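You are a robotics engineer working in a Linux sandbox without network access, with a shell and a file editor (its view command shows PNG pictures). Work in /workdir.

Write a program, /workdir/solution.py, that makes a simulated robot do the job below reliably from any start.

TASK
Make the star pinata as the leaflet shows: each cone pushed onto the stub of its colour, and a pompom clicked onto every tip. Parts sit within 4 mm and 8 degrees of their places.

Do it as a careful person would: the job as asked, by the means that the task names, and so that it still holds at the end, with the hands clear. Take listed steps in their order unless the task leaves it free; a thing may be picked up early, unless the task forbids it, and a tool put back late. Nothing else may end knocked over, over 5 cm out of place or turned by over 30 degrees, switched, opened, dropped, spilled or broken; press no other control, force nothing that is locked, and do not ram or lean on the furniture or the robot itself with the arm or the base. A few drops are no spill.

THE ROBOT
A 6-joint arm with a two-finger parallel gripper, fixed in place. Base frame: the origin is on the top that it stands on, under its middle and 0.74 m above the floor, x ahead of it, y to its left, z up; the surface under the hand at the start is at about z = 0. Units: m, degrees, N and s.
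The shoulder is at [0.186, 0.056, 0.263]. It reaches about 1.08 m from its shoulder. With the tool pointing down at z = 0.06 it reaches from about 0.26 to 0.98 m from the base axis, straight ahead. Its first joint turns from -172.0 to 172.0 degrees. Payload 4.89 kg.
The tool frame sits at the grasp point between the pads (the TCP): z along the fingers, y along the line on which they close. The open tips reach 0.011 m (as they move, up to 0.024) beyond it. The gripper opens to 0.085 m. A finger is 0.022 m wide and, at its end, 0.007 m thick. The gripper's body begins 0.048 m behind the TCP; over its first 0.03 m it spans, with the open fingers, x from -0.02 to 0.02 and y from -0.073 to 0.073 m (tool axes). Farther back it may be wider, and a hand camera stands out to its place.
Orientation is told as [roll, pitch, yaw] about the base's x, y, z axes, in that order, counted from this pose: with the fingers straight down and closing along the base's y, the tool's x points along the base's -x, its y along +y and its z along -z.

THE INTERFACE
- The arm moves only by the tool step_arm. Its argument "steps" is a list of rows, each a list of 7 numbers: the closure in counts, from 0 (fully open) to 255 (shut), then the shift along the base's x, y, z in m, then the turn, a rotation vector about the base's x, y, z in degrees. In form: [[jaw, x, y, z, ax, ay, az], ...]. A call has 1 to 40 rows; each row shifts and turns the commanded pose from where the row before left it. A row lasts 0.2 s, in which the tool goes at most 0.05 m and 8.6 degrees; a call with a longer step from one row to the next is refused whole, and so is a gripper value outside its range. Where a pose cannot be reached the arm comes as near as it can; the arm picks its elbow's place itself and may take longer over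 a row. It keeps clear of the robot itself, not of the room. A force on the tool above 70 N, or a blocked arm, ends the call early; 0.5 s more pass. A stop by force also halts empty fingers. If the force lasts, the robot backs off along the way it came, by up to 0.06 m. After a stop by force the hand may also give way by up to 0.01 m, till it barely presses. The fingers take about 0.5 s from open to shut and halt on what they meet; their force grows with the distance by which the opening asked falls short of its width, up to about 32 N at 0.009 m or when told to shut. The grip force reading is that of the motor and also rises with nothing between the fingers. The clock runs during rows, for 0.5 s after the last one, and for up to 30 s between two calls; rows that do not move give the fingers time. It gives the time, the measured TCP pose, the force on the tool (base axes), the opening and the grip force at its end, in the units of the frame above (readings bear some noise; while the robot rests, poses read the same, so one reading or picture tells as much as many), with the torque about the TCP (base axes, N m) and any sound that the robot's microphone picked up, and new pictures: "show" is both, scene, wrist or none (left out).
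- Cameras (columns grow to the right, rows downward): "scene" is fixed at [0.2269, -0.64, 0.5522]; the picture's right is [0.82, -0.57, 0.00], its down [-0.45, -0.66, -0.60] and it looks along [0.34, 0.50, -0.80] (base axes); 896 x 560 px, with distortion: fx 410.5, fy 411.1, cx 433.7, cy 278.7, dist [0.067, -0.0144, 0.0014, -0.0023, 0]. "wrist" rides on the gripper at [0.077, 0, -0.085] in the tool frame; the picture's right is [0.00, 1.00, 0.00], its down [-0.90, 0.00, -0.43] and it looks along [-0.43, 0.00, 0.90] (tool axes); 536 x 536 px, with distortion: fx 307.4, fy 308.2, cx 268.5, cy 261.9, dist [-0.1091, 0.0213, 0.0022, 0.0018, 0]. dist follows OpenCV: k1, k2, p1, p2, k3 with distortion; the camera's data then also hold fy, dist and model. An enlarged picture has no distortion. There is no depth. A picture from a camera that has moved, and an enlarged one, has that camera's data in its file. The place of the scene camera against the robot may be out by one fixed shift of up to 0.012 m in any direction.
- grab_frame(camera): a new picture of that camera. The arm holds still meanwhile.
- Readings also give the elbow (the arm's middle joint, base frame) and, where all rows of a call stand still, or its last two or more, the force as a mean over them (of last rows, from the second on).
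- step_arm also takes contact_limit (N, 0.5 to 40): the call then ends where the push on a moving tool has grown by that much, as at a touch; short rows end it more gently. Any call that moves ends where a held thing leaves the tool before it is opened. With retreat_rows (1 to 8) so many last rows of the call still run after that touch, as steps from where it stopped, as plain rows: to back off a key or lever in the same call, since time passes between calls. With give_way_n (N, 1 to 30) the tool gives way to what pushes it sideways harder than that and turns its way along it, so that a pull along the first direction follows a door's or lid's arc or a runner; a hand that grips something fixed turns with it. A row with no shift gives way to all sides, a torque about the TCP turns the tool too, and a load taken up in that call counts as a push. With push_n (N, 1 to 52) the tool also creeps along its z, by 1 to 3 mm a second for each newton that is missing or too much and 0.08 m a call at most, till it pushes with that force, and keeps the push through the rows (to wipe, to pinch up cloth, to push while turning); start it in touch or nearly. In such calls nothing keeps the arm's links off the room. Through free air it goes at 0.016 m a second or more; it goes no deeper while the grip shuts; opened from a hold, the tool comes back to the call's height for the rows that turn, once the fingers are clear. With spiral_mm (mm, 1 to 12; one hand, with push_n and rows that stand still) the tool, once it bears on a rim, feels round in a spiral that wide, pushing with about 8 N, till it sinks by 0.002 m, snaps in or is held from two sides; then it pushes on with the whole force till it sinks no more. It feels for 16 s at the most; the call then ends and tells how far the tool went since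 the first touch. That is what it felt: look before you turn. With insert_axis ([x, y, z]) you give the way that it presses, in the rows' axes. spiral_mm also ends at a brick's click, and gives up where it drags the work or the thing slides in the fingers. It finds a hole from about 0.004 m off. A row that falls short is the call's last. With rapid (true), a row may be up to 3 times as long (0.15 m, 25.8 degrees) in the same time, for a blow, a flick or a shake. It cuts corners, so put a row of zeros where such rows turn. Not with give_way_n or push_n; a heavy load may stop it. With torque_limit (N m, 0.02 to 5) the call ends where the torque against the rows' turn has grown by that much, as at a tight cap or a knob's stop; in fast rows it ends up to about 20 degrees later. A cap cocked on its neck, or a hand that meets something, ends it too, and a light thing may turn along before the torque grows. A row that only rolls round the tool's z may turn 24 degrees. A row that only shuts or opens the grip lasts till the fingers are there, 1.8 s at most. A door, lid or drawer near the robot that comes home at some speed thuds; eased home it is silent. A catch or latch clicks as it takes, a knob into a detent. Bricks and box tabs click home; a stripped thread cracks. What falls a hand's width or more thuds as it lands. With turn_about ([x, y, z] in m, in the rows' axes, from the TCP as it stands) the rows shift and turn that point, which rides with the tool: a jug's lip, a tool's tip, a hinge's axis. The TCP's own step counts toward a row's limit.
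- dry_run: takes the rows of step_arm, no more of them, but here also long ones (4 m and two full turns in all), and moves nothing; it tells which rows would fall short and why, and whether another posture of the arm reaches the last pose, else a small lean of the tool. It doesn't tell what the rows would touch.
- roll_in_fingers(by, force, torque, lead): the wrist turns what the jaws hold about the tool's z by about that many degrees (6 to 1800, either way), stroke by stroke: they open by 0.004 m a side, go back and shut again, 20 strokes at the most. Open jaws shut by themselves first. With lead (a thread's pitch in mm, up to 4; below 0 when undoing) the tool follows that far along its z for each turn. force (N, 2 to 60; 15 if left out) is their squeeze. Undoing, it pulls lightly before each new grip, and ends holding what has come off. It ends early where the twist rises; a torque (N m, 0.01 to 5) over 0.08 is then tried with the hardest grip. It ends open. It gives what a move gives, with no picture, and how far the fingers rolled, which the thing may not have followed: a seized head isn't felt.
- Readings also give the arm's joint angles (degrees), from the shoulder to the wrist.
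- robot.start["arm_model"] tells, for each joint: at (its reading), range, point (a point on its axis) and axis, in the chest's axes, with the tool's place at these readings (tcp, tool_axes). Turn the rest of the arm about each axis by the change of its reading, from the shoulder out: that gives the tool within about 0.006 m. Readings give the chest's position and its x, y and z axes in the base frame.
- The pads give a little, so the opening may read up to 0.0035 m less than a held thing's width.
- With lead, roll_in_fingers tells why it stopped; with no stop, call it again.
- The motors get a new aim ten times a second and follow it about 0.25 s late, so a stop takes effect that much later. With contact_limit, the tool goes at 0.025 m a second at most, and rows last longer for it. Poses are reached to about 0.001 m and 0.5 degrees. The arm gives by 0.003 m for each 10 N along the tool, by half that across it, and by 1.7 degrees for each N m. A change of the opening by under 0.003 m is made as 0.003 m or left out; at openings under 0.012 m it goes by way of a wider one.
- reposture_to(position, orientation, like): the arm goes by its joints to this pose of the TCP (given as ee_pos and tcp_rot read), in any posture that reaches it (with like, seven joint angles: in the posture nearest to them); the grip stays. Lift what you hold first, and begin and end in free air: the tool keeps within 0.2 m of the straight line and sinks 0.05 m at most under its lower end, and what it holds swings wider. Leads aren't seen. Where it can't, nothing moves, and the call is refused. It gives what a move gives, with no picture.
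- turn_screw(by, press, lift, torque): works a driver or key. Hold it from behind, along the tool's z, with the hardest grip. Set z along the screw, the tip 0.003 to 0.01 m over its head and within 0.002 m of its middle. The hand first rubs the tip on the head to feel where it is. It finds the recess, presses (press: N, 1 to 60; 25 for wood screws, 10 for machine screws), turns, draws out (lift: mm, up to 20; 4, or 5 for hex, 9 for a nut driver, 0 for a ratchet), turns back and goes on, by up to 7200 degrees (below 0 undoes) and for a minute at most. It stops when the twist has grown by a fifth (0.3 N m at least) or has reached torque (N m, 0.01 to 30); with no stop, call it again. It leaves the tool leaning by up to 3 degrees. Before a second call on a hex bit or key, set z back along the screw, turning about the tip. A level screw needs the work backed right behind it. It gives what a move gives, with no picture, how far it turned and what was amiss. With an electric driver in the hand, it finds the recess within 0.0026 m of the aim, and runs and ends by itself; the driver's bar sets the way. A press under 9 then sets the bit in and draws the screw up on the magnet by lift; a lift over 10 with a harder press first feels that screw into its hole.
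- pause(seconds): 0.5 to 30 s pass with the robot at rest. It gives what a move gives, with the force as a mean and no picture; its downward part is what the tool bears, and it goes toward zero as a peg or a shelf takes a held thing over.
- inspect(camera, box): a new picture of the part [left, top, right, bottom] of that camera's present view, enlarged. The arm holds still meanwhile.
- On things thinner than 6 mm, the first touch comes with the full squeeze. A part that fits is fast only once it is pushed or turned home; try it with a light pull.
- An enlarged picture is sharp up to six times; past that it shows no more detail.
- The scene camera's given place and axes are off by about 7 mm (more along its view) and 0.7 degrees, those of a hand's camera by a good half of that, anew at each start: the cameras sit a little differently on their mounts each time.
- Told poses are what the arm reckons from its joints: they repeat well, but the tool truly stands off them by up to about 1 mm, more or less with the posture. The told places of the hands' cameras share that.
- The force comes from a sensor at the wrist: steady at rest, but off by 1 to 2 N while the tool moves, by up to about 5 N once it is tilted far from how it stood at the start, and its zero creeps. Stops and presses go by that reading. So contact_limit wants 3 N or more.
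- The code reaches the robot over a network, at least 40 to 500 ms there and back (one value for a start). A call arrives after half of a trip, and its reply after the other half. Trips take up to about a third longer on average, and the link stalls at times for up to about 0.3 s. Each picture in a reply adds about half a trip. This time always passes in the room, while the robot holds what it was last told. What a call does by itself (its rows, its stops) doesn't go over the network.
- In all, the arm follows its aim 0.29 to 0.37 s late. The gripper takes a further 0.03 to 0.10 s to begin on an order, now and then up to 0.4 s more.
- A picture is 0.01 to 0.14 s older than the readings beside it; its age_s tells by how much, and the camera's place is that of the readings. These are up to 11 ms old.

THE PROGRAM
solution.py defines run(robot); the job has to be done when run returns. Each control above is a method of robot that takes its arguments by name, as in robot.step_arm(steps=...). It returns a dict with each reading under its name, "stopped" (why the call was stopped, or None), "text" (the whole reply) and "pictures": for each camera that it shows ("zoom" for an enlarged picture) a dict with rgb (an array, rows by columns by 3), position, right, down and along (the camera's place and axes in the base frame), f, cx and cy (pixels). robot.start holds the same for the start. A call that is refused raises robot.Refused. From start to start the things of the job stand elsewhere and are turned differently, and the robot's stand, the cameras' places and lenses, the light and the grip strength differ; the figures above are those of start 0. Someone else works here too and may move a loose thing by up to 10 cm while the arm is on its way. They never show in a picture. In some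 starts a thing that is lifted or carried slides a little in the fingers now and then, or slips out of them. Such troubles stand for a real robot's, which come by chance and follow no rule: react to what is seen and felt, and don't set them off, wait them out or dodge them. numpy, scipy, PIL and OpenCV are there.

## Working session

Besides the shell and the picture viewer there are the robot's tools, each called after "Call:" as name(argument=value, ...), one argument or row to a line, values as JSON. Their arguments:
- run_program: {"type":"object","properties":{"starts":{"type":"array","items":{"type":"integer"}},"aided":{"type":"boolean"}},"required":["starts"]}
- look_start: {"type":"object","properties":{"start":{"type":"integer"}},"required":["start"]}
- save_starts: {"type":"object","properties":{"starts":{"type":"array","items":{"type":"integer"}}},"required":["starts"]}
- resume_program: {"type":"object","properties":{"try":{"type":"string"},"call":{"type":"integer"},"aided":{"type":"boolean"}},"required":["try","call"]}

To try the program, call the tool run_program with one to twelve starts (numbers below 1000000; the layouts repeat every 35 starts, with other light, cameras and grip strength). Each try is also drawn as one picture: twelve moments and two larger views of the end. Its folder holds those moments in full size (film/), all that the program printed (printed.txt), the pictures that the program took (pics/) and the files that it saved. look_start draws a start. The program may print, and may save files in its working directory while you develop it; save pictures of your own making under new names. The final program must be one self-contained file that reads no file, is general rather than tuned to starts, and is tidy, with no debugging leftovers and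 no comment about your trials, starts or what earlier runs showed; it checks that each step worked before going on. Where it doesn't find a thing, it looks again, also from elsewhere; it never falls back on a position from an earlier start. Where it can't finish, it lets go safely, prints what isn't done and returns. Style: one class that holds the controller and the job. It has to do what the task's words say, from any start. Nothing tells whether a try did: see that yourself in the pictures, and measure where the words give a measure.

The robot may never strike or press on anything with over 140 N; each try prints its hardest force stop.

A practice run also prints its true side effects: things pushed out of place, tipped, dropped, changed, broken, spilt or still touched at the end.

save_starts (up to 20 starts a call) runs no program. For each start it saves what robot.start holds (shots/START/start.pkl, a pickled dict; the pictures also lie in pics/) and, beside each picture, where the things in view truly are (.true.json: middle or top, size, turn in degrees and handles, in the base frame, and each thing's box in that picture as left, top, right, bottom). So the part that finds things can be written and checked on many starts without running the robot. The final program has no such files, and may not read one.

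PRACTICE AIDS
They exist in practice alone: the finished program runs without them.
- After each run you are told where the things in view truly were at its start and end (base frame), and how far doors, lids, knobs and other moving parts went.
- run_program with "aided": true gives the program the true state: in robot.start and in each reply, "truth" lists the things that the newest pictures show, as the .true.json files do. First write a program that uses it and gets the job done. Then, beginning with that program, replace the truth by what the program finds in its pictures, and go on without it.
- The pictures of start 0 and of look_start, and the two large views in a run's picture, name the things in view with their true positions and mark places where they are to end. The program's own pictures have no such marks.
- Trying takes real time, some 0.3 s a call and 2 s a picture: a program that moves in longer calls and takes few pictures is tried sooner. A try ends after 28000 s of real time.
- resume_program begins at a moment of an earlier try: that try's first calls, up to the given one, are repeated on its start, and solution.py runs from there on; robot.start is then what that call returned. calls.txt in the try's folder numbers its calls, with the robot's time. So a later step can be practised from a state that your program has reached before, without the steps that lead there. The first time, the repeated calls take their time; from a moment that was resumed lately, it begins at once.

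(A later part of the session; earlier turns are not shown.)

```bash
cd /workdir && wc -l src/*.py && cat build.sh
```

```text
   252 src/a_head.py
   528 src/b_vision.py
   255 src/c_motion.py
   167 src/d_plan.py
   213 src/e_look.py
   372 src/f_job.py
    48 src/x_exp.py
     4 src/y_exp.py
   108 src/z_debug.py
  1947 total
#!/bin/bash
# ./build.sh [extra files...]
cd /workdir; cat src/a_head.py src/b_vision.py src/c_motion.py src/d_plan.py src/e_look.py src/f_job.py "$@" > solution.py; python -m py_compile solution.py && wc -l solution.py
```

```bash
cd /workdir && cat src/a_head.py src/b_vision.py
```

```text
"""Builds the star pinata in the order of its leaflet."""
from collections import Counter
from contextlib import suppress
from types import SimpleNamespace as Record

import cv2
import numpy as np
from scipy.spatial import cKDTree
from scipy.spatial.transform import Rotation

UP = np.array([0.0, 0.0, 1.0])
SLANT = np.array([0.48, 0.6, 0.64])  # a direction along which no part ever points

# The robot (m, degrees).
TOOL_DOWN = np.diag([-1.0, 1.0, -1.0])
SHOULDER = np.array([0.06, 0.0, 0.263])
UPPER_ARM, FOREARM, WRIST_SIDE, WRIST_LINK, HAND_LENGTH = 0.425, 0.392, 0.134, 0.1, 0.242
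JOINT_MIN = np.array([-166.0, -60.0, 12.0, -62.0, 22.0, -171.0])
JOINT_MAX = np.array([166.0, 108.0, 160.0, 269.0, 158.0, 171.0])
FULL_OPENING = 0.0853
CAMERA_PLACE = np.array([0.077, 0.0, -0.085])
CAMERA_TILT = 25.5
PLATE_MIDDLE, PLATE_HALF = np.array([0.005, -0.045, 0.088]), np.array([0.155, 0.175, 0.013])
SHOULDER_SWEEP = 0.226  # how far the shoulder's housing reaches from the first joint's axis
POLE = np.array([-0.09, -0.17])
CUT_SHORT = ("out of reach", "now the measured one")  # words of a reply whose rows did not all run

# The kit (m, degrees). Distances on the ball count from its centre.
BALL_HEIGHT, BALL_RADIUS, STUB_RISE = 0.098, 0.056, 12.0
STUB_RADIUS, STUB_CHAMFER, SIDE_STUB_END, TOP_STUB_END = 0.016, 0.0025, 0.076, 0.085
COLLAR_RADIUS, COLLAR_TOP = 0.022, 0.056
STUB_BEARING = {"red": 0, "yellow": 60, "blue": 120, "orange": 180, "green": 240, "purple": 300}
STUBS = (*STUB_BEARING, "pink")
PART_COLOUR = {"rosette": "yellow", "pompom": "white"}  # a cone has the colour of its stub
CONE_SAG = 4.3
CONE_LENGTH, PIN_FOOT, POMPOM_LENGTH, ROSETTE_HEIGHT = 0.099, 0.088, 0.026, 0.009
LEAFLET_WIDTH, LEAFLET_HEIGHT, LEAFLET_LEAN, LEAFLET_DEPTH = 0.42, 0.297, 60.0, 0.19
RESTING = {"cone": (CONE_LENGTH, 0.0205, 12.7), "pompom": (POMPOM_LENGTH, 0.012, 0.0),
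           "rosette": (ROSETTE_HEIGHT, 0.027, 0.0)}  # length, radius, dip of the axis when lying
FLAP_RINGS = np.array([(0.0248, 0.0041), (0.0229, 0.0084), (0.017, 0.0114), (0.028, 0.0047), (0.028, 0.0093),
                       (0.023, 0.013), (0.019, 0.0143)])  # height and radius of the edges of a pompom's flaps
BLOB_AREA = {"cone": 0.0018, "pompom": 0.0005, "rosette": 0.0015}

# The leaflet's steps. Within a step the order is free.
STEPS = [[("cone", "purple"), ("cone", "green"), ("cone", "red")],
         [("cone", "orange"), ("cone", "blue"), ("cone", "yellow")],
         [("rosette", "pink")], [("cone", "pink")], [("pompom", "pink")],
         [("pompom", "green"), ("pompom", "purple"), ("pompom", "red")],
         [("pompom", "yellow"), ("pompom", "blue"), ("pompom", "orange")]]

# For each kind: the opening on the way in, the opening asked (the cones crack in a hard grip), the part's width,
# how far the finger tips pass its axis, and the angles between fingers and axis, the best first.
GRIPS = {"cone": Record(open=0.058, shut=0.038, width=0.041, bite=0.0105, leans=(52, 59, 43, 34, 72, 84)),
         "pompom": Record(open=0.04, shut=0.019, width=0.0235, bite=0.006, leans=(42, 52, 60, 31, 18, 75, 90)),
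         "rosette": Record(open=0.072, shut=0.044, width=0.0536, bite=0.004, leans=(0, 12, 24)),
         "ball": Record(open=0.05, shut=0.0, width=0.032, bite=0.016, leans=(0, 15, 30))}

# The ball slides before a side pompom clicks, so these are tapped home against its inertia with the back of the
# shut fingers. The arm lags: told to go out by the stroke and straight back, it turns round after the swing.
TAP_STROKE, TAP_SWING = 0.1, 0.072
TAP_DRIFT = 0.02  # how far the taps may carry the ball off
FINGER_BACKS = [Record(base=np.array([0, -s * 0.007, 0.014]), axis=np.array([0.0, s, 0.0])) for s in (1, -1)]
FINGER_TIPS = Record(base=np.array([0, 0, 0.024]), axis=-UP)
MOUNT_VIEWS = [(0.25, 0, 0, 80, 0), (0.5, 0, 0, 80, 0), (0.5, 0, 0, -80, 0), (0.25, 0, 0, -80, 0),
               (0.38, 0, 0, 0, 0.19), (0.38, 0, 0, 0, -0.19), (0.27, 120, 35, 0, 0), (0.27, -120, 35, 0, 0),
               (0.45, 180, 25, 0, 0)]  # distance, bearing, tilt and roll of the camera, and how far it aims to the side
ASTRIDE_OPENING = 0.04  # the fingers turn the star by a side cone without gripping it
TIGHT, ROOMY = 0.006, 0.014  # the clearance that the hand needs, and that beyond which more is no better
HELD_TRIES = 3  # after so many tries with one grip, the part is set down and taken anew
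GONE_BELOW = {"cone": 0.3, "rosette": 0.15, "pompom": 0.2}  # share of a fitted part's outline that has its colour

# Ranges of hue, saturation and brightness once a picture is divided by the table's colour. The foil cones
# mirror the table, which in these terms pales them but keeps their hue.
TABLE_TINT = np.array([1.22, 1.0, 0.72])
COLOURS = {
    "purple": [((-122, -68), (0.24, 1), (0.1, 9))],
    "pink": [((-90, -62), (0.26, 0.54), (0.4, 9)), ((-62, -10), (0.26, 0.8), (0.35, 9))],
    "red": [((-30, 12), (0.3, 1), (0.1, 9))],
    "orange": [((17, 35), (0.34, 1), (0.2, 9))],
    "yellow": [((37, 85), (0.32, 1), (0.2, 9)), ((42, 180), (0.12, 0.45), (1.15, 9))],
    "green": [((90, 163), (0.3, 1), (0.12, 1.3))],
    "blue": [((206, 234), (0.42, 1), (0.12, 9))],
    "white": [((192, 232), (0.16, 0.5), (0.15, 9))],
    "paper": [((192, 232), (0.14, 0.45), (0.45, 9))],
    "table": [((-125, 235), (0, 0.17), (0.35, 1.6))],
}
MIDDLE_HUE = {"purple": (-125, -74), "pink": (-70, -12), "red": (-8, 9)}


def unit(v):
    v = np.asarray(v, float)
    return v / np.maximum(np.linalg.norm(v, axis=-1, keepdims=True), 1e-12)


def turn(axis, degrees):
    """Rotation matrices about the base axis 'x', 'y' or 'z'."""
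    a = np.radians(np.asarray(degrees, float))
    i = "xyz".index(axis)
    j, k = (i + 1) % 3, (i + 2) % 3
    m = np.zeros(a.shape + (3, 3))
    m[..., i, i] = 1.0
    m[..., j, j] = m[..., k, k] = np.cos(a)
    m[..., k, j] = np.sin(a)
    m[..., j, k] = -np.sin(a)
    return m


def direction(bearing, rise=0.0):
    b, r = np.broadcast_arrays(np.radians(bearing), np.radians(rise))
    return np.stack([np.cos(b) * np.cos(r), np.sin(b) * np.cos(r), np.sin(r)], -1)


def bearing_of(v):
    return float(np.degrees(np.arctan2(v[1], v[0])))


def angle_between(a, b):
    return float(np.degrees(np.arccos(np.clip(unit(a) @ unit(b), -1.0, 1.0))))


def frame_along(z, x=None):
    """Axes (as columns) with the given z, and with x as near to the given one as can be."""
    z = unit(z)
    x = np.eye(3)[np.argmin(np.abs(z))] if x is None else np.asarray(x, float)
    x = unit(x - z * (x @ z))
    return np.column_stack([x, np.cross(z, x), z])


def level_frame(z):
    """Axes with the given z and a level x."""
    x = np.cross(UP, z)
    return frame_along(z, x if np.linalg.norm(x) > 0.1 else (0, 1, 0))


def across(v, axis):
    """The part of a vector that is square to an axis."""
    return v - (v @ axis) * axis


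def turn_between(start, end):
    """The rotation vector, in degrees, that takes one set of axes to another."""
    return Rotation.from_matrix(end @ start.T).as_rotvec(degrees=True)


def arm_frames(q):
    """Side axis, elbow, wrist, wrist link, TCP and tool axes for joint angles (..., 6)."""
    q = np.asarray(q, float)
    side = direction(q[..., 0] + 90)
    elbow = SHOULDER + UPPER_ARM * direction(q[..., 0], 90 - q[..., 1])
    wrist = elbow + FOREARM * direction(q[..., 0], 90 - q[..., 1] - q[..., 2])
    pitch = q[..., 1] + q[..., 2] - q[..., 3]
    link = direction(q[..., 0], -pitch)
    axes = (turn("z", q[..., 0]) @ turn("y", pitch) @ turn("x", 90 - q[..., 4])
            @ turn("z", -q[..., 5]) @ TOOL_DOWN)
    tcp = wrist + WRIST_SIDE * side + WRIST_LINK * link + HAND_LENGTH * axes[..., 2]
    return side, elbow, wrist, link, tcp, axes


def joint_angles(tcp, axes):
    """Elbow-up joint angles (..., 6) for tool poses; NaN where the arm cannot take them."""
    w = tcp - HAND_LENGTH * axes[..., 2] - SHOULDER
    with np.errstate(invalid="ignore"):
        out = np.sqrt(w[..., 0] ** 2 + w[..., 1] ** 2 - WRIST_SIDE ** 2)
        q1 = np.degrees(np.arctan2(w[..., 1], w[..., 0]) - np.arctan2(WRIST_SIDE, out))
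        m = turn("z", -q1) @ axes @ TOOL_DOWN
        pitch = np.arctan2(m[..., 0, 2], m[..., 2, 2])
        q5 = 90 + np.degrees(np.arcsin(np.clip(m[..., 1, 2], -1, 1)))
        q6 = -np.degrees(np.arctan2(m[..., 1, 0], m[..., 1, 1]))
        f, z = out - WRIST_LINK * np.cos(pitch), w[..., 2] + WRIST_LINK * np.sin(pitch)
        q3 = np.arccos((f * f + z * z - UPPER_ARM ** 2 - FOREARM ** 2) / (2 * UPPER_ARM * FOREARM))
        q2 = np.arctan2(f, z) - np.arctan2(FOREARM * np.sin(q3), UPPER_ARM + FOREARM * np.cos(q3))
        q = np.stack([q1, *np.degrees([q2, q3, q2 + q3 - pitch]), q5, q6], -1)
        fine = ((q >= JOINT_MIN) & (q <= JOINT_MAX)).all(-1)
    return np.where(fine[..., None], q, np.nan)


def finger_reach(opening):
    """How far the finger tips stand beyond the TCP."""
    return np.sqrt(0.057 ** 2 - (opening / 2 - 0.006) ** 2) - 0.033


def hand_spheres(opening):
    """Spheres (x, y, z, radius) in the tool frame that cover the hand."""
    half, tip, k = opening / 2, finger_reach(opening), opening / FULL_OPENING
    spheres = [(0, 0, -0.14, 0.044), (0, 0, -0.115, 0.043), (0, 0, -0.067, 0.022),
               (-0.05, 0, -0.122, 0.019), (-0.05, 0, -0.099, 0.019),
               (0.088, 0, -0.097, 0.025), (0.058, 0, -0.118, 0.014)]
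    for s in (-1, 1):
        knee = np.array([0, s * (0.055 + 0.012 * k), -0.064 - 0.019 * k, 0.014])
        heel = np.array([0, s * (half + 0.024), tip - 0.044, 0.014])
        spheres += [(0, s * 0.024, -0.086, 0.025), knee, (2 * knee + heel) / 3, (knee + 2 * heel) / 3, heel]
        for x in (-1, 1):
            spheres += [(x * 0.01, s * (half + 0.008), tip - 0.046, 0.0105),
                        (x * 0.01, s * (half / 2 + 0.011), tip / 2 - 0.06, 0.011)]
            spheres += [(x * 0.005, s * (half + 0.006), tip - back, 0.0072) for back in (0.006, 0.017, 0.029)]
    return np.array(spheres, float)


def part_spheres(kind, base, axis):
    """Spheres (x, y, z, radius) that cover a loose part."""
    if kind == "rosette":
        ring = base + ROSETTE_HEIGHT / 2 * axis + 0.022 * direction(np.arange(0, 360, 30)) @ frame_along(axis).T
        return np.column_stack([ring, np.full(len(ring), 0.007)])
    chain = {"cone": [(0.016, 0.0225), (0.034, 0.018), (0.05, 0.0145), (0.064, 0.0115), (0.076, 0.009),
                      (0.086, 0.0065), (0.095, 0.005)],
             "pompom": [(0.013, 0.0145)]}[kind]
    return np.array([[*(base + h * axis), r] for h, r in chain])


def holding(kind, lean):
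    """How a part lies in the tool frame when the fingers lean by so much from its axis and stop short of its base."""
    grip, axis = GRIPS[kind], direction(0, lean - 90)
    height = 0.002 - grip.bite * axis[2] + 0.011 * axis[0]
    return Record(kind=kind, lean=lean, axis=axis, base=(finger_reach(grip.width) - grip.bite) * UP - height * axis)


def poses_for(held, base, axis):
    """Tool poses all round an axis that bring something in the tool frame to a place."""
    axes = level_frame(axis) @ turn("z", np.arange(0, 360, 10)) @ level_frame(held.axis).T
    return base - axes @ held.base, axes


def in_sight(points, radius, spheres):
    """Which balls round points of the tool frame the wrist camera sees past the spheres."""
    lines, middles = points - CAMERA_PLACE, spheres[:, :3] - CAMERA_PLACE
    lengths = np.linalg.norm(lines, axis=1, keepdims=True)
    ahead = np.clip(unit(lines) @ middles.T, 0, lengths)
    gaps = np.linalg.norm(middles - ahead[..., None] * unit(lines)[:, None], axis=-1) - spheres[:, 3]
    free = (gaps > radius * ahead / lengths) | (ahead < 0.015)
    local = lines @ turn("y", -CAMERA_TILT)
    return free.all(1) & (np.abs(local[:, :2]).max(1) + radius < 0.8 * local[:, 2])


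def joined(ways):
    return Record(**{key: np.concatenate([vars(some)[key] for some in ways]) for key in ("tcp", "axes", "gaps")})


def most_room(options):
    """The most clearance that any of some sets of ways offers, up to what is roomy."""
    room = -1.0
    for ways in options:
        room = max(room, ways.gaps.max())
        if room >= ROOMY:
            return ROOMY
    return room


def box_distance(points, half):
    d = np.abs(points) - half
    return np.linalg.norm(np.maximum(d, 0), axis=-1) + np.minimum(d.max(-1), 0)


def lathe(profile):
    """A solid of revolution about z, as rings of points. The solid fills the room between successive rings."""
    heights, radii = np.array(profile, float).T
    along = np.concatenate([[0.0], np.cumsum(np.hypot(np.diff(heights), np.diff(radii)))])
    stations = np.union1d(along, np.arange(0, along[-1], 0.012))
    return np.array([np.interp(s, along, radii) * direction(np.arange(0, 360, 7.5)) + np.interp(s, along, heights) * UP
                     for s in stations])


def leaflet_sheet(reach):
    """A sheet as wide as the leaflet that runs from the middle of its lower edge along a vector."""
    return np.array([[(x, 0, 0) + t * reach for t in np.linspace(0, 1, 12)]
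                     for x in np.linspace(-1, 1, 12) * LEAFLET_WIDTH / 2])


SHAPES = {
    "cone": lathe([(0.0, 0.0211), (0.014, 0.0212), (0.022, 0.0203), (0.0226, 0.0194), (PIN_FOOT, 0.0046),
                   (PIN_FOOT + 1e-4, 0.0033), (0.098, 0.0033), (CONE_LENGTH, 0.0025)]),
    "pompom": lathe([(0.0, 0.0118), (0.007, 0.0136), (0.012, 0.0142), (0.018, 0.0142), (0.0225, 0.0127),
                     (0.0265, 0.0093), (0.028, 0.0045)]),
    "rosette": np.array([[r * direction(b) + h * UP for r, h in ((0.0166, 0), (0.0265, 0), (0.0265, ROSETTE_HEIGHT),
                                                                 (0.0166, ROSETTE_HEIGHT))]
                         for b in np.linspace(0, 360, 49)]),
    "sphere": lathe([(-BALL_RADIUS * np.cos(a), BALL_RADIUS * np.sin(a)) for a in np.linspace(0.3, 2.8, 8)]),
    "foot": lathe([(-BALL_HEIGHT, 0.053), (0.006 - BALL_HEIGHT, 0.053), (-0.05, 0.028)]),
    **{name: lathe([(COLLAR_TOP - 0.0015, COLLAR_RADIUS), (COLLAR_TOP, COLLAR_RADIUS), (COLLAR_TOP + 1e-4, STUB_RADIUS),
                    (end - STUB_CHAMFER, STUB_RADIUS), (end, STUB_RADIUS - STUB_CHAMFER)])
       for name, end in (("side stub", SIDE_STUB_END), ("top stub", TOP_STUB_END))},
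    "ringed stub": lathe([(COLLAR_TOP + ROSETTE_HEIGHT, STUB_RADIUS), (TOP_STUB_END - STUB_CHAMFER, STUB_RADIUS),
                          (TOP_STUB_END, STUB_RADIUS - STUB_CHAMFER)]),
    "board": leaflet_sheet(LEAFLET_HEIGHT * direction(90, LEAFLET_LEAN)),
    "stand": leaflet_sheet(LEAFLET_DEPTH * direction(90)),
    "plate": PLATE_HALF * np.array([[(-1, -1, z), (1, -1, z), (1, 1, z), (-1, 1, z)] for z in (-1, 1)]),
}


def piece(shape, colour, origin, axes):
    """A placed solid. Without a colour it only hides what lies behind it."""
    return Record(rings=SHAPES[shape], colour=colour, origin=np.asarray(origin, float), axes=axes)


def project(view, points):
    """Pixels of points; those behind the camera fall far outside the picture."""
    local = (points - view.eye) @ view.axes
< truncated lines 297-501 >
...nd, colour) that stand or lie on the table in a picture."""
    hidden = view.blind.copy()
    for solid in others:
        hidden |= grow(silhouette(view, solid), 2)
    found = []
    for kind, colour in kinds:
        mask = (view.masks[colour] & ~hidden).astype(np.uint8)
        mask = cv2.morphologyEx(mask, cv2.MORPH_CLOSE, np.ones((3, 3), np.uint8))
        count, labels, stats, middles = cv2.connectedComponentsWithStats(mask)
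        for label in range(1, count):
            ray = rays(view, middles[label])
            depth = view.eye[2] / max(-ray[2], 1e-3)
            area = stats[label, cv2.CC_STAT_AREA] * (depth / view.f) ** 2 / np.linalg.norm(ray)
            spot = view.eye + depth * ray
            if not 0.3 < area / BLOB_AREA[kind] < 2.6 or depth > 1.0 or np.linalg.norm(spot - SHOULDER) > 1.25:
                continue
            x, y, w, h = stats[label, :4]
            if min(x, y) < 2 or max(x + w, y + h) > len(mask) - 2:
                continue
            low, high = MIDDLE_HUE.get(colour, (-125, 235))
            if not low < np.median(view.hue[labels == label]) < high:
                continue
            best = None
            for posture in ("upright", "lying") if kind == "cone" else ("upright",):
                score, part = explain_blob(view, kind, colour, middles[label], hidden, [posture])
                if score > 0.3 and (best is None or best.score < 0.75):
                    part, share = refit([view], part, others, (0.01, 0.005, 0.003))
                    score, table, shown = likeness(view, part_piece(part), hidden)
                    part.score = (score + share) / 2 - 0.05 * (posture != "upright")
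                    if table > 0.3 and shown > 0.55 and part.score > (best.score if best else 0.6):
                        best = part
                if best and best.score >= 0.75:
                    break
            found += [best] if best else []
    return found


def gone(view, part, hidden):
    """Whether a picture shows the place of a part without the part."""
    score, _, shown = likeness(view, part_piece(part), hidden)
    return shown > 0.7 and score < 0.15 and np.linalg.norm(part.base - view.eye) < 0.8


def star_part(ball, kind, colour, sagging=True):
    """Where a part sits on the ball. The side cones sag a little on their stubs."""
    if colour == "pink":
        axis = UP
        base = (COLLAR_TOP + (kind != "rosette") * ROSETTE_HEIGHT) * UP
    else:
        axis = direction(ball.bearing + STUB_BEARING[colour], STUB_RISE - sagging * CONE_SAG)
        base = (COLLAR_TOP + sagging * 0.0015) * direction(ball.bearing + STUB_BEARING[colour], STUB_RISE)
    return Record(kind=kind, colour=PART_COLOUR.get(kind, colour), stub=colour,
                  base=ball.centre + base + (kind == "pompom") * PIN_FOOT * axis, axis=axis)


def stub_piece(ball, colour, ringed):
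    """A stub. The top one may be ringed by the rosette, which hides its collar."""
    shape = "side stub" if colour != "pink" else "ringed stub" if ringed else "top stub"
    return piece(shape, colour, ball.centre, frame_along(stub_end(ball, colour)[1], SLANT))


def ball_pieces(ball, fitted):
    """The ball with the parts that are on it."""
    return ([piece(shape, None, ball.centre, np.eye(3)) for shape in ("sphere", "foot")]
            + [stub_piece(ball, stub, ("rosette", "pink") in fitted) for stub in STUBS if ("cone", stub) not in fitted]
            + [part_piece(star_part(ball, *entry)) for entry in sorted(fitted)])


def plain(pieces):
    """The same pieces as things that only hide others."""
    return [Record(rings=solid.rings, colour=None, origin=solid.origin, axes=solid.axes) for solid in pieces]


def ball_at(x):
    return Record(centre=np.array([x[0], x[1], BALL_HEIGHT]), bearing=x[2])


def refit_ball(views, ball, fitted, others, reaches):
    x, share = fit_outlines(lambda x: [(view, ball_pieces(ball_at(x), fitted) + others) for view in views],
                            [*ball.centre[:2], ball.bearing], [0.02, 0.02, 15.0], reaches)
    return ball_at(x), share


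def find_ball(view, fitted, others):
    """The ball, if a picture shows at least four of its stubs or of the cones on them."""
    spots = np.mgrid[-0.5:0.5:0.01, -0.5:0.5:0.01].reshape(2, -1).T
    sight = view.axes[:, 2] / max(-view.axes[2, 2], 0.5)
    spots += (view.eye + (view.eye[2] - BALL_HEIGHT) * sight)[:2]
    centres = np.column_stack([spots, np.full(len(spots), BALL_HEIGHT)])
    blur = 0.006 * view.f / max(view.eye[2] - BALL_HEIGHT, 0.15)
    soft = {colour: cv2.GaussianBlur((view.masks[colour] & ~view.blind).astype(np.float32), (0, 0), blur)
            for colour in STUBS}
    bearings = np.arange(0, 360, 10)
    around = project(view, centres + 0.069 * direction(bearings, STUB_RISE)[:, None])
    score = sample(soft["pink"], project(view, centres + 0.077 * UP)) + sum(
        np.roll(sample(soft[colour], around), -offset // 10, 0) for colour, offset in STUB_BEARING.items())
    k, spot = np.unravel_index(np.argmax(score), score.shape)
    if score[k, spot] < 2.8:
        return None
    ball, share = refit_ball([view], ball_at([*spots[spot], bearings[k]]), fitted, others, (0.012, 0.006, 0.003, 0.003))
    ball.share, ball.score = share, score[k, spot]
    return ball if share > 0.4 else None


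def leaflet_pieces(leaflet):
    return [piece(shape, "board", leaflet.foot, turn("z", leaflet.bearing)) for shape in ("board", "stand")]


def find_leaflet(views, ball, others):
    """The leaflet: the place, facing the ball, where most pictures show paper on its board and none beside it."""
    cell, shares = 0.02, (0.1, 0.35, 0.6, 0.85, 1.15)
    grid = np.stack(np.meshgrid(*[np.arange(-1.3, 1.3, cell)] * 2, [0.0]), -1)[:, :, 0]
    slope = LEAFLET_HEIGHT * direction(90, LEAFLET_LEAN)
    votes = np.zeros((len(shares), len(views), *grid.shape[:2]), np.float32)
    for k, view in enumerate(views):
        hidden = view.blind | np.any([silhouette(view, solid) for solid in others], 0)
        paper = cv2.morphologyEx((view.masks["paper"] & ~hidden).astype(np.uint8), cv2.MORPH_CLOSE, np.ones((13, 13)))
        view.masks["board"] = cv2.morphologyEx(paper, cv2.MORPH_OPEN, np.ones((5, 5))) > 0
        vote = np.where(hidden, 0, 2.0 * view.masks["board"] - 1)
        votes[:, k] = [sample(vote, project(view, grid + share * slope[2] * UP)) for share in shares]
    evidence = votes.sum(1) / np.sqrt(np.maximum(np.abs(votes).sum(1), 1))
    best = (0.0, None)
    for bearing in np.arange(0, 360, 6):
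        total = 0
        for level, share in zip(evidence, shares):
            kernel = np.zeros((41, 41), np.float32)
            for across in np.linspace(-0.26, 0.26, 14):
                x, y, _ = np.rint(turn("z", bearing) @ (share * slope + (across, 0, 0)) / cell).astype(int)
                kernel[20 + y, 20 + x] += 1.0 if share < 1 and abs(across) < LEAFLET_WIDTH / 2 else -0.5
            total = total + cv2.filter2D(level, -1, kernel, borderType=cv2.BORDER_CONSTANT)
        total *= (grid - ball.centre) @ direction(bearing + 90) > 0.04
        if total.max() > best[0]:
            best = (total.max(), [*grid.reshape(-1, 3)[total.argmax(), :2], bearing])
    if best[0] < 30:
        return None

    def placed(x):
        return Record(foot=np.array([x[0], x[1], 0.0]), bearing=x[2])

    x, share = fit_outlines(lambda x: [(view, leaflet_pieces(placed(x)) + others) for view in views],
                            best[1], [0.05, 0.05, 15.0], (0.04, 0.04, 0.02, 0.012, 0.012))
    found = placed(x)
    found.share, found.score = share, best[0]
    return found


def remounted(view, mount):
    """A view from a camera that sits off its told place by mount: a shift and a turn in the tool frame."""
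    tool = view.tool[1]
    twist = Rotation.from_rotvec(tool @ mount[3:], degrees=True).as_matrix()
    return Record(**{**vars(view), "eye": view.told[0] + tool @ mount[:3], "axes": twist @ view.told[1]})


def fit_mount(views, ball, others):
    """The camera's mount and the ball's place that make pictures of the ball from several sides agree."""
    def scenes(x):
        pieces = ball_pieces(ball_at(x), set()) + others
        return [(remounted(view, x[3:]), pieces) for view in views]

    x, share = fit_outlines(scenes, [*ball.centre[:2], ball.bearing] + 6 * [0.0],
                            [0.02, 0.02, 10.0] + 3 * [0.006] + 3 * [0.5], np.geomspace(0.025, 0.0012, 10))
    return x[3:], ball_at(x), share


def displaced(solid, pivot, x):
    """A piece shifted by x[:3] and turned about a pivot by x[3:]."""
    twist = Rotation.from_rotvec(x[3:], degrees=True).as_matrix()
    return Record(rings=solid.rings, colour=solid.colour, origin=pivot + x[:3] + twist @ (solid.origin - pivot),
                  axes=twist @ solid.axes)


def fit_piece(views, solid, pivot, others, spread, reaches):
    """A piece moved to where the pictures show it, and how well it agrees with them.

    spread tells how far it may be off: across its axis, along it (m) and in tilt (degrees)."""
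    def placed(x):
        return displaced(solid, pivot, np.concatenate([solid.axes @ x[:3], solid.axes[:, :2] @ x[3:]]))

    x, share = fit_outlines(lambda x: [(view, [placed(x)] + others) for view in views], np.zeros(5),
                            np.repeat(spread, (2, 1, 2)), reaches)
    return placed(x), share


def centre_pompom(view, solid, reach):
    """A pompom shifted across its axis to where a close picture shows its rings of flaps, and how clear they are.

    It mirrors its surroundings, so this goes by the direction of edges alone."""
    axis = solid.axes[:, 2]
    middle = solid.origin + 0.02 * axis
    pixel = (middle - view.eye) @ view.axes[:, 2] / view.f
    grey = np.log(cv2.GaussianBlur(view.rgb.astype(np.float32).mean(-1), (0, 0), 1.5) + 12)
    slope = (cv2.Sobel(grey, -1, 1, 0) + 1j * cv2.Sobel(grey, -1, 0, 1)) / 8
    edges = np.where(view.blind, 0, slope ** 2 / (np.abs(slope) ** 2 + 0.012 ** 2))
    heights, radii = FLAP_RINGS.T[..., None, None]
    spokes = radii * direction(np.arange(0, 360, 3)) @ solid.axes.T
    points = solid.origin + heights * axis + spokes
    facing = (unit(spokes + (heights - 0.014) * axis) * unit(view.eye - points)).sum(-1) > -0.25
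    places = project(view, points)
    tangents = unit(np.roll(places, 1, 1) - np.roll(places, -1, 1)) @ (1, 1j)
    rings = np.zeros(grey.shape, complex)
    np.add.at(rings, tuple(np.clip(np.rint(places[facing]).astype(int), 0, len(grey) - 1).T[::-1]), -tangents[facing] ** 2)
    match = np.fft.ifft2(np.fft.fft2(edges) * np.fft.fft2(rings).conj()).real / facing.sum()
    span = int(reach / pixel)
    match = cv2.GaussianBlur(np.roll(match, (span, span), (0, 1)), (0, 0), 0.00025 / pixel)[:2 * span + 1, :2 * span + 1]
    ray = rays(view, project(view, middle) + np.array(np.unravel_index(match.argmax(), match.shape))[::-1] - span)
    shift = view.eye + ray * ((middle - view.eye) @ axis) / (ray @ axis) - middle
    return displaced(solid, middle, np.append(shift, np.zeros(3))), match.max()


def examine(view, part, others):
    """A loose part as a close picture shows it, and how well it agrees with it.

    Only from so near does a pompom that has fallen over look different from one that stands."""
    reaches = (0.008, 0.004, 0.002, 0.0015)
    if part.kind != "pompom":
        return refit([view], part, others, reaches)
    poses = [("upright", 0.0)] + [("lying", part.bearing + twist) for twist in range(0, 360, 45)]
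    fits = [refit([view], resting(part.kind, part.colour, part.spot, *pose), others, reaches) for pose in poses]
    return max(fits, key=lambda fit: fit[1] + centre_pompom(view, part_piece(fit[0]), 0.002)[1])


def kit_spheres(ball, fitted, loose, skip=None):
    """Spheres (x, y, z, radius) that cover the kit, but for a loose part, or a stub with its parts, to skip."""
    found = [[(0.0, 0.0, -1.0, 0.0)]] + [part_spheres(part.kind, part.base, part.axis) for part in loose
                                         if part is not skip]
    if ball is not None:
        foot = ball.centre + 0.04 * direction(np.arange(0, 360, 30)) - (BALL_HEIGHT - 0.006) * UP
        found += [[(*ball.centre, 0.058), (*(ball.centre - 0.07 * UP), 0.036)], np.column_stack([foot, [0.016] * 12])]
        for stub in STUBS:
            if stub != skip and ("cone", stub) not in fitted:
                end, axis = stub_end(ball, stub)
                found.append([(*(end - 0.011 * axis), 0.019)])
        for part in (star_part(ball, kind, stub) for kind, stub in fitted if stub != skip):
            found.append(part_spheres(part.kind, part.base, part.axis))
    return np.vstack(found)


def stub_end(ball, stub):
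    axis = star_part(ball, "cone", stub, sagging=False).axis
    return ball.centre + (TOP_STUB_END if stub == "pink" else SIDE_STUB_END) * axis, axis


def outwardness(ball, stub):
    """How far a stub points away from the robot."""
    return stub_end(ball, stub)[1] @ unit((ball.centre - SHOULDER) * (1, 1, 0))


def places_between(ball, goal):
    """Places of the ball, close together, on its straight way to a goal."""
    shift, twist = goal.centre - ball.centre, goal.bearing - ball.bearing
    return [Record(centre=ball.centre + share * shift, bearing=ball.bearing + share * twist)
            for share in np.linspace(0, 1, int(max(np.linalg.norm(shift) / 0.02, abs(twist) / 8)) + 2)]


def carried(tcp, axes, ball, place):
    """Tool poses as they become when they go along with the ball to another place."""
    twist = turn("z", place.bearing - ball.bearing)
    return place.centre + (tcp - ball.centre) @ twist.T, twist @ axes


def seat_of(ball, kind, stub):
    """What a part goes onto: its piece, its end and axis, how deep the part slides on and how wide it is."""
    if kind == "pompom":
        cone = star_part(ball, "cone", stub)
        return Record(piece=part_piece(cone), length=CONE_LENGTH, end=cone.base + CONE_LENGTH * cone.axis,
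                      axis=cone.axis, depth=CONE_LENGTH - PIN_FOOT, radius=0.007)
    end, axis = stub_end(ball, stub)
    return Record(piece=stub_piece(ball, stub, kind == "cone"), length=(end - ball.centre) @ axis, end=end, axis=axis,
                  depth=(end - star_part(ball, kind, stub, sagging=False).base) @ axis, radius=STUB_RADIUS)


def leaflet_distance(leaflet, points):
    """Distance to the wedge that holds the leaflet and its stand. Until it is found it may stand anywhere."""
    if leaflet is None:
        return np.maximum(points[..., 2] - 0.26, 0.36 - np.linalg.norm(points[..., :2] - SHOULDER[:2], axis=-1))
    x, y, z = np.moveaxis((points - leaflet.foot) @ turn("z", leaflet.bearing), -1, 0)
    _, c, s = direction(90, LEAFLET_LEAN)
    faces = np.array([np.abs(x) - LEAFLET_WIDTH / 2, z * c - y * s,
                      np.maximum(y * c + z * s - LEAFLET_HEIGHT, y - LEAFLET_DEPTH)])
    return np.linalg.norm(np.maximum(faces, 0), axis=0) + np.minimum(faces.max(0), 0) - 0.008
```

```bash
cd /workdir && sed -n 40,250p src/b_vision.py
```

```text
def project(view, points):
    """Pixels of points; those behind the camera fall far outside the picture."""
    local = (points - view.eye) @ view.axes
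    return view.centre + view.f * local[..., :2] / np.maximum(local[..., 2:], 1e-3)


def rays(view, pixels):
    flat = (np.asarray(pixels, float) - view.centre) / view.f
    return np.concatenate([flat, np.ones(flat.shape[:-1] + (1,))], -1) @ view.axes.T


def sample(image, pixels, outside=0):
    """The values of an image at pixels."""
    x, y = np.moveaxis(np.rint(np.clip(pixels, -1, 1e4)).astype(int), -1, 0)
    inside = (x >= 0) & (y >= 0) & (x < image.shape[1]) & (y < image.shape[0])
    return np.where(inside, image[y * inside, x * inside], outside)


def silhouette(view, solid):
    mask = np.zeros(view.rgb.shape[:2], np.uint8)
    points = solid.origin + solid.rings @ solid.axes.T
    ahead = (((points - view.eye) @ view.axes[:, 2]) > 0.005).all(1)
    rings = np.rint(16 * np.clip(project(view, points), -2e4, 2e4)).astype(np.int32)
    for k in np.flatnonzero(ahead[1:] & ahead[:-1]):
        cv2.fillConvexPoly(mask, cv2.convexHull(np.vstack(rings[k:k + 2])), 1, shift=4)
    return mask


def table_colour(rgb, blind, former):
    """The colour of the table in a picture, or the former one if the picture shows little of it."""
    pixels = rgb[::4, ::4][~blind[::4, ::4]].astype(float)
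    ratio = pixels / former
    alike = (ratio.min(1) > 0.82 * ratio.max(1)) & (pixels[:, 1] > 35)
    return np.median(pixels[alike], 0) if alike.mean() > 0.2 else former


def colour_masks(smooth, table):
    """Which pixels may show each colour, and their hues."""
    hue, saturation, value = cv2.split(cv2.cvtColor(smooth / table.astype(np.float32), cv2.COLOR_RGB2HSV))
    hue = (hue + 125) % 360 - 125
    masks = {colour: np.any([(hue >= h0) & (hue <= h1) & (saturation >= s0) & (saturation <= s1)
                             & (value >= v0) & (value <= v1) for (h0, h1), (s0, s1), (v0, v1) in ranges], 0)
             for colour, ranges in COLOURS.items()}
    masks["yellow"] |= smooth[..., :2].min(-1) > 245  # the gold foil glares
    return masks, hue


def hidden_by_hand(view, opening, margin):
    """Which pixels the fingers or the palm may cover."""
    size, tip = view.rgb.shape[0], finger_reach(opening)
    grid = (np.mgrid[0:size:4, 0:size:4].T + 1.5).astype(float)
    eye, lines = view.tool[1].T @ (view.eye - view.tool[0]), unit(rays(view, grid)) @ view.tool[1]
    spheres = hand_spheres(opening)
    spheres = spheres[(spheres[:, 2] < tip - 0.04) & (spheres[:, 2] > -0.09)]
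    middles = spheres[:, :3] - eye
    hidden = ((middles ** 2).sum(1) - np.maximum(lines @ middles.T, 0) ** 2 < (spheres[:, 3] + margin) ** 2).any(-1)
    hidden |= -lines[..., 0] > 1.5 * lines[..., 2]
    half = np.array([0.011, 0.0055, 0.019]) + margin
    for side in (-1, 1):
        middle = np.array([0, side * (opening / 2 + 0.0055), tip - 0.019]) - eye
        walls = np.array([middle - half, middle + half])[:, None, None] / (lines + 1e-9)
        hidden |= walls.min(0).max(-1) < walls.max(0).min(-1)
    return cv2.resize(hidden.astype(np.uint8), (size, size), interpolation=cv2.INTER_NEAREST) > 0


def grow(mask, pixels):
    size = 2 * int(max(1, round(pixels))) + 1
    return cv2.dilate(mask.astype(np.uint8), np.ones((size, size), np.uint8)) > 0


def distance_to(view, solid):
    return np.linalg.norm(solid.origin + solid.axes @ solid.rings.mean((0, 1)) - view.eye)


def match_outlines(view, pieces, reach):
    """Seeks the outline of each coloured piece in the picture, at most reach (m) from where it should be.

    Yields the piece's index, points on it, their outward normals in the picture, how many pixels farther out
    the picture shows them (NaN if it does not) and the size of a pixel."""
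    masks = [silhouette(view, solid) for solid in pieces]
    covered = view.blind.copy()
    for index in np.argsort([distance_to(view, solid) for solid in pieces]):
        solid, mask = pieces[index], masks[index]
        if solid.colour and mask.any():
            pixel = distance_to(view, solid) / view.f
            border = np.vstack(cv2.findContours(mask, cv2.RETR_LIST, cv2.CHAIN_APPROX_NONE)[0])[:, 0]
            border = border[::max(1, len(border) // 200)]
            soft = cv2.GaussianBlur(mask.astype(np.float32), (0, 0), 2.0)
            normals = -unit(np.stack([sample(soft, border + step) - sample(soft, border - step)
                                      for step in np.eye(2)], -1))
            alike = sum((other for k, other in enumerate(masks) if k != index and pieces[k].colour == solid.colour),
                        covered.astype(np.uint8))
            depth = max(2.0, 0.0015 / pixel)
            seen = np.all([sample(alike, border + t * normals, 1) == 0 for t in (-depth, 0, depth)], 0)
            border, normals = border[seen], normals[seen]
            if len(border) > 3:
                span = max(reach / pixel, 1.5)
                step = max(0.5, span / 24)
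                window, edge = int(max(2.0, 0.003 / pixel, span / 2) / step), int(max(1.0, 1.25 / step))
                t = np.arange(-int(span / step) - window, int(span / step) + window + 1) * step
                line = (border[:, None] + t[:, None] * normals[:, None]).astype(np.float32)
                total = np.cumsum(sample(view.masks[solid.colour], line), 1)
                tone = cv2.remap(view.tone, line, None, cv2.INTER_LINEAR, borderMode=cv2.BORDER_REPLICATE)
                k = np.arange(window, len(t) - window)
                gate = (2 * total[:, k] - total[:, k - window] - total[:, k + window]) / window
                contrast = np.linalg.norm(tone[:, k + edge] - tone[:, k - edge], axis=-1)
                best = np.argmax(gate * contrast * (1 - 0.3 * np.abs(t[k]) / span), 1)
                found = (gate[np.arange(len(best)), best] > 0.3) & (best > 0) & (best < len(k) - 1)
                local = solid.rings.reshape(-1, 3)
                nearest = cKDTree(project(view, solid.origin + local @ solid.axes.T)).query(border)[1]
                yield index, local[nearest], normals, np.where(found, t[k][best], np.nan), pixel
        covered |= mask > 0


def fit_outlines(scenes, start, spread, reaches):
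    """Moves a model until its outlines lie on those in the pictures.

    scenes(x) lists (view, pieces) for the parameters x, which may stray from start by about spread.
    Returns the parameters and the share of the outlines that agree with the pictures."""
    start, spread = np.array(start, float), np.array(spread, float)
    x, share = start.copy(), 0.0
    for reach in reaches:
        matches = [(k, *match) for k, (view, pieces) in enumerate(scenes(x))
                   for match in match_outlines(view, pieces, reach)]
        if sum(len(match[2]) for match in matches) < 12:
            return x, 0.0

        def outward(state):
            placed, parts = scenes(state), []
            for k, index, local, normals, _, pixel in matches:
                view, solid = placed[k][0], placed[k][1][index]
                parts.append((project(view, solid.origin + local @ solid.axes.T) * normals).sum(1) * pixel)
            return np.concatenate(parts)

        gaps = np.concatenate([match[4] * match[5] for match in matches])
        pixels = np.concatenate([np.full(len(match[4]), match[5]) for match in matches])
        found, gaps = ~np.isnan(gaps), np.nan_to_num(gaps)
        now = outward(x)
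        slope = np.column_stack([(outward(x + 0.01 * s) - now) / 0.01 for s in np.diag(spread)])
        noise, step = np.maximum(np.maximum(pixels, 0.0003), reach / 4), np.zeros(len(x))
        for _ in range(8):
            weight = found / (noise ** 2 + (gaps - slope @ step) ** 2) / 8
            step = np.linalg.solve((slope.T * weight) @ slope + np.eye(len(x)),
                                   (slope.T * weight) @ gaps - (x - start) / spread)
        x = x + step * spread
        share = np.mean(found & (np.abs(gaps - slope @ step) < np.maximum(0.0009, 1.3 * pixels)))
    return x, float(share)


def likeness(view, solid, hidden):
    """How well a piece explains the picture: its colour within the outline less that just outside it,
    the share of the table just outside it, and the share of the piece that is in sight."""
    mask = silhouette(view, solid)
    band = int(max(3, 0.005 * view.f / distance_to(view, solid)))
    x, y, w, h = cv2.boundingRect(mask)
    if min(x, y) < 1 or x + w >= mask.shape[1] or y + h >= mask.shape[0] or not w:
        return 0.0, 0.0, 0.0
    window = np.s_[max(0, y - band):y + h + band, max(0, x - band):x + w + band]
    body, shown = mask[window] > 0, ~hidden[window]
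    inside, around = body & shown, grow(body, band) & ~body & shown
    if not inside.any() or not around.any():
        return 0.0, 0.0, 0.0
    colour = view.masks[solid.colour][window]
    return (colour[inside].sum() / (inside.sum() + colour[around].sum()), view.masks["table"][window][around].mean(),
            inside.sum() / body.sum())


def part_piece(part, colour=True):
    return piece(part.kind, colour and part.colour, part.base, frame_along(part.axis, SLANT))


def resting(kind, colour, spot, posture, bearing=0.0):
    """A part on the table, 'upright' or 'lying', with its middle above a spot."""
    length, radius, dip = RESTING[kind]
    axis, height = (UP, 0.0) if posture == "upright" else (direction(bearing, -dip), radius * np.cos(np.radians(dip)))
    base = np.array([spot[0], spot[1], height]) - 0.35 * length * axis * (1, 1, 0)
    return Record(kind=kind, colour=colour, base=base, axis=axis, spot=np.array(spot[:2]), posture=posture,
                  bearing=bearing)


def refit(views, part, others, reaches):
    """A part on the table, moved to where the pictures show it, and how well it agrees with them."""
    def moved(x):
        return resting(part.kind, part.colour, x[:2], part.posture, x[2])

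    x, share = fit_outlines(lambda x: [(view, [part_piece(moved(x))] + others) for view in views],
                            [*part.spot, part.bearing], [0.02, 0.02, 30.0], reaches)
    return moved(x), share


def explain_blob(view, kind, colour, middle, hidden, postures):
    """The pose on the table in which a part best explains a blob round a pixel, and its likeness."""
    tried = []
    for posture in postures:
        for bearing in np.arange(0, 360, 20) if posture == "lying" else [0.0]:
            aim, part = middle, None
            for _ in range(2):
                ray = rays(view, aim)
                part = resting(kind, colour, view.eye - ray * (view.eye[2] - 0.015) / min(ray[2], -0.1), posture, bearing)
                moments = cv2.moments(silhouette(view, part_piece(part)), True)
                if moments["m00"]:
                    aim = aim + middle - np.array([moments["m10"], moments["m01"]]) / moments["m00"]
            tried.append((likeness(view, part_piece(part), hidden)[0], part))
    return max(tried, key=lambda entry: entry[0])


def find_parts(view, kinds, others):
    """The parts of the given (kind, colour) that stand or lie on the table in a picture."""
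    hidden = view.blind.copy()
```

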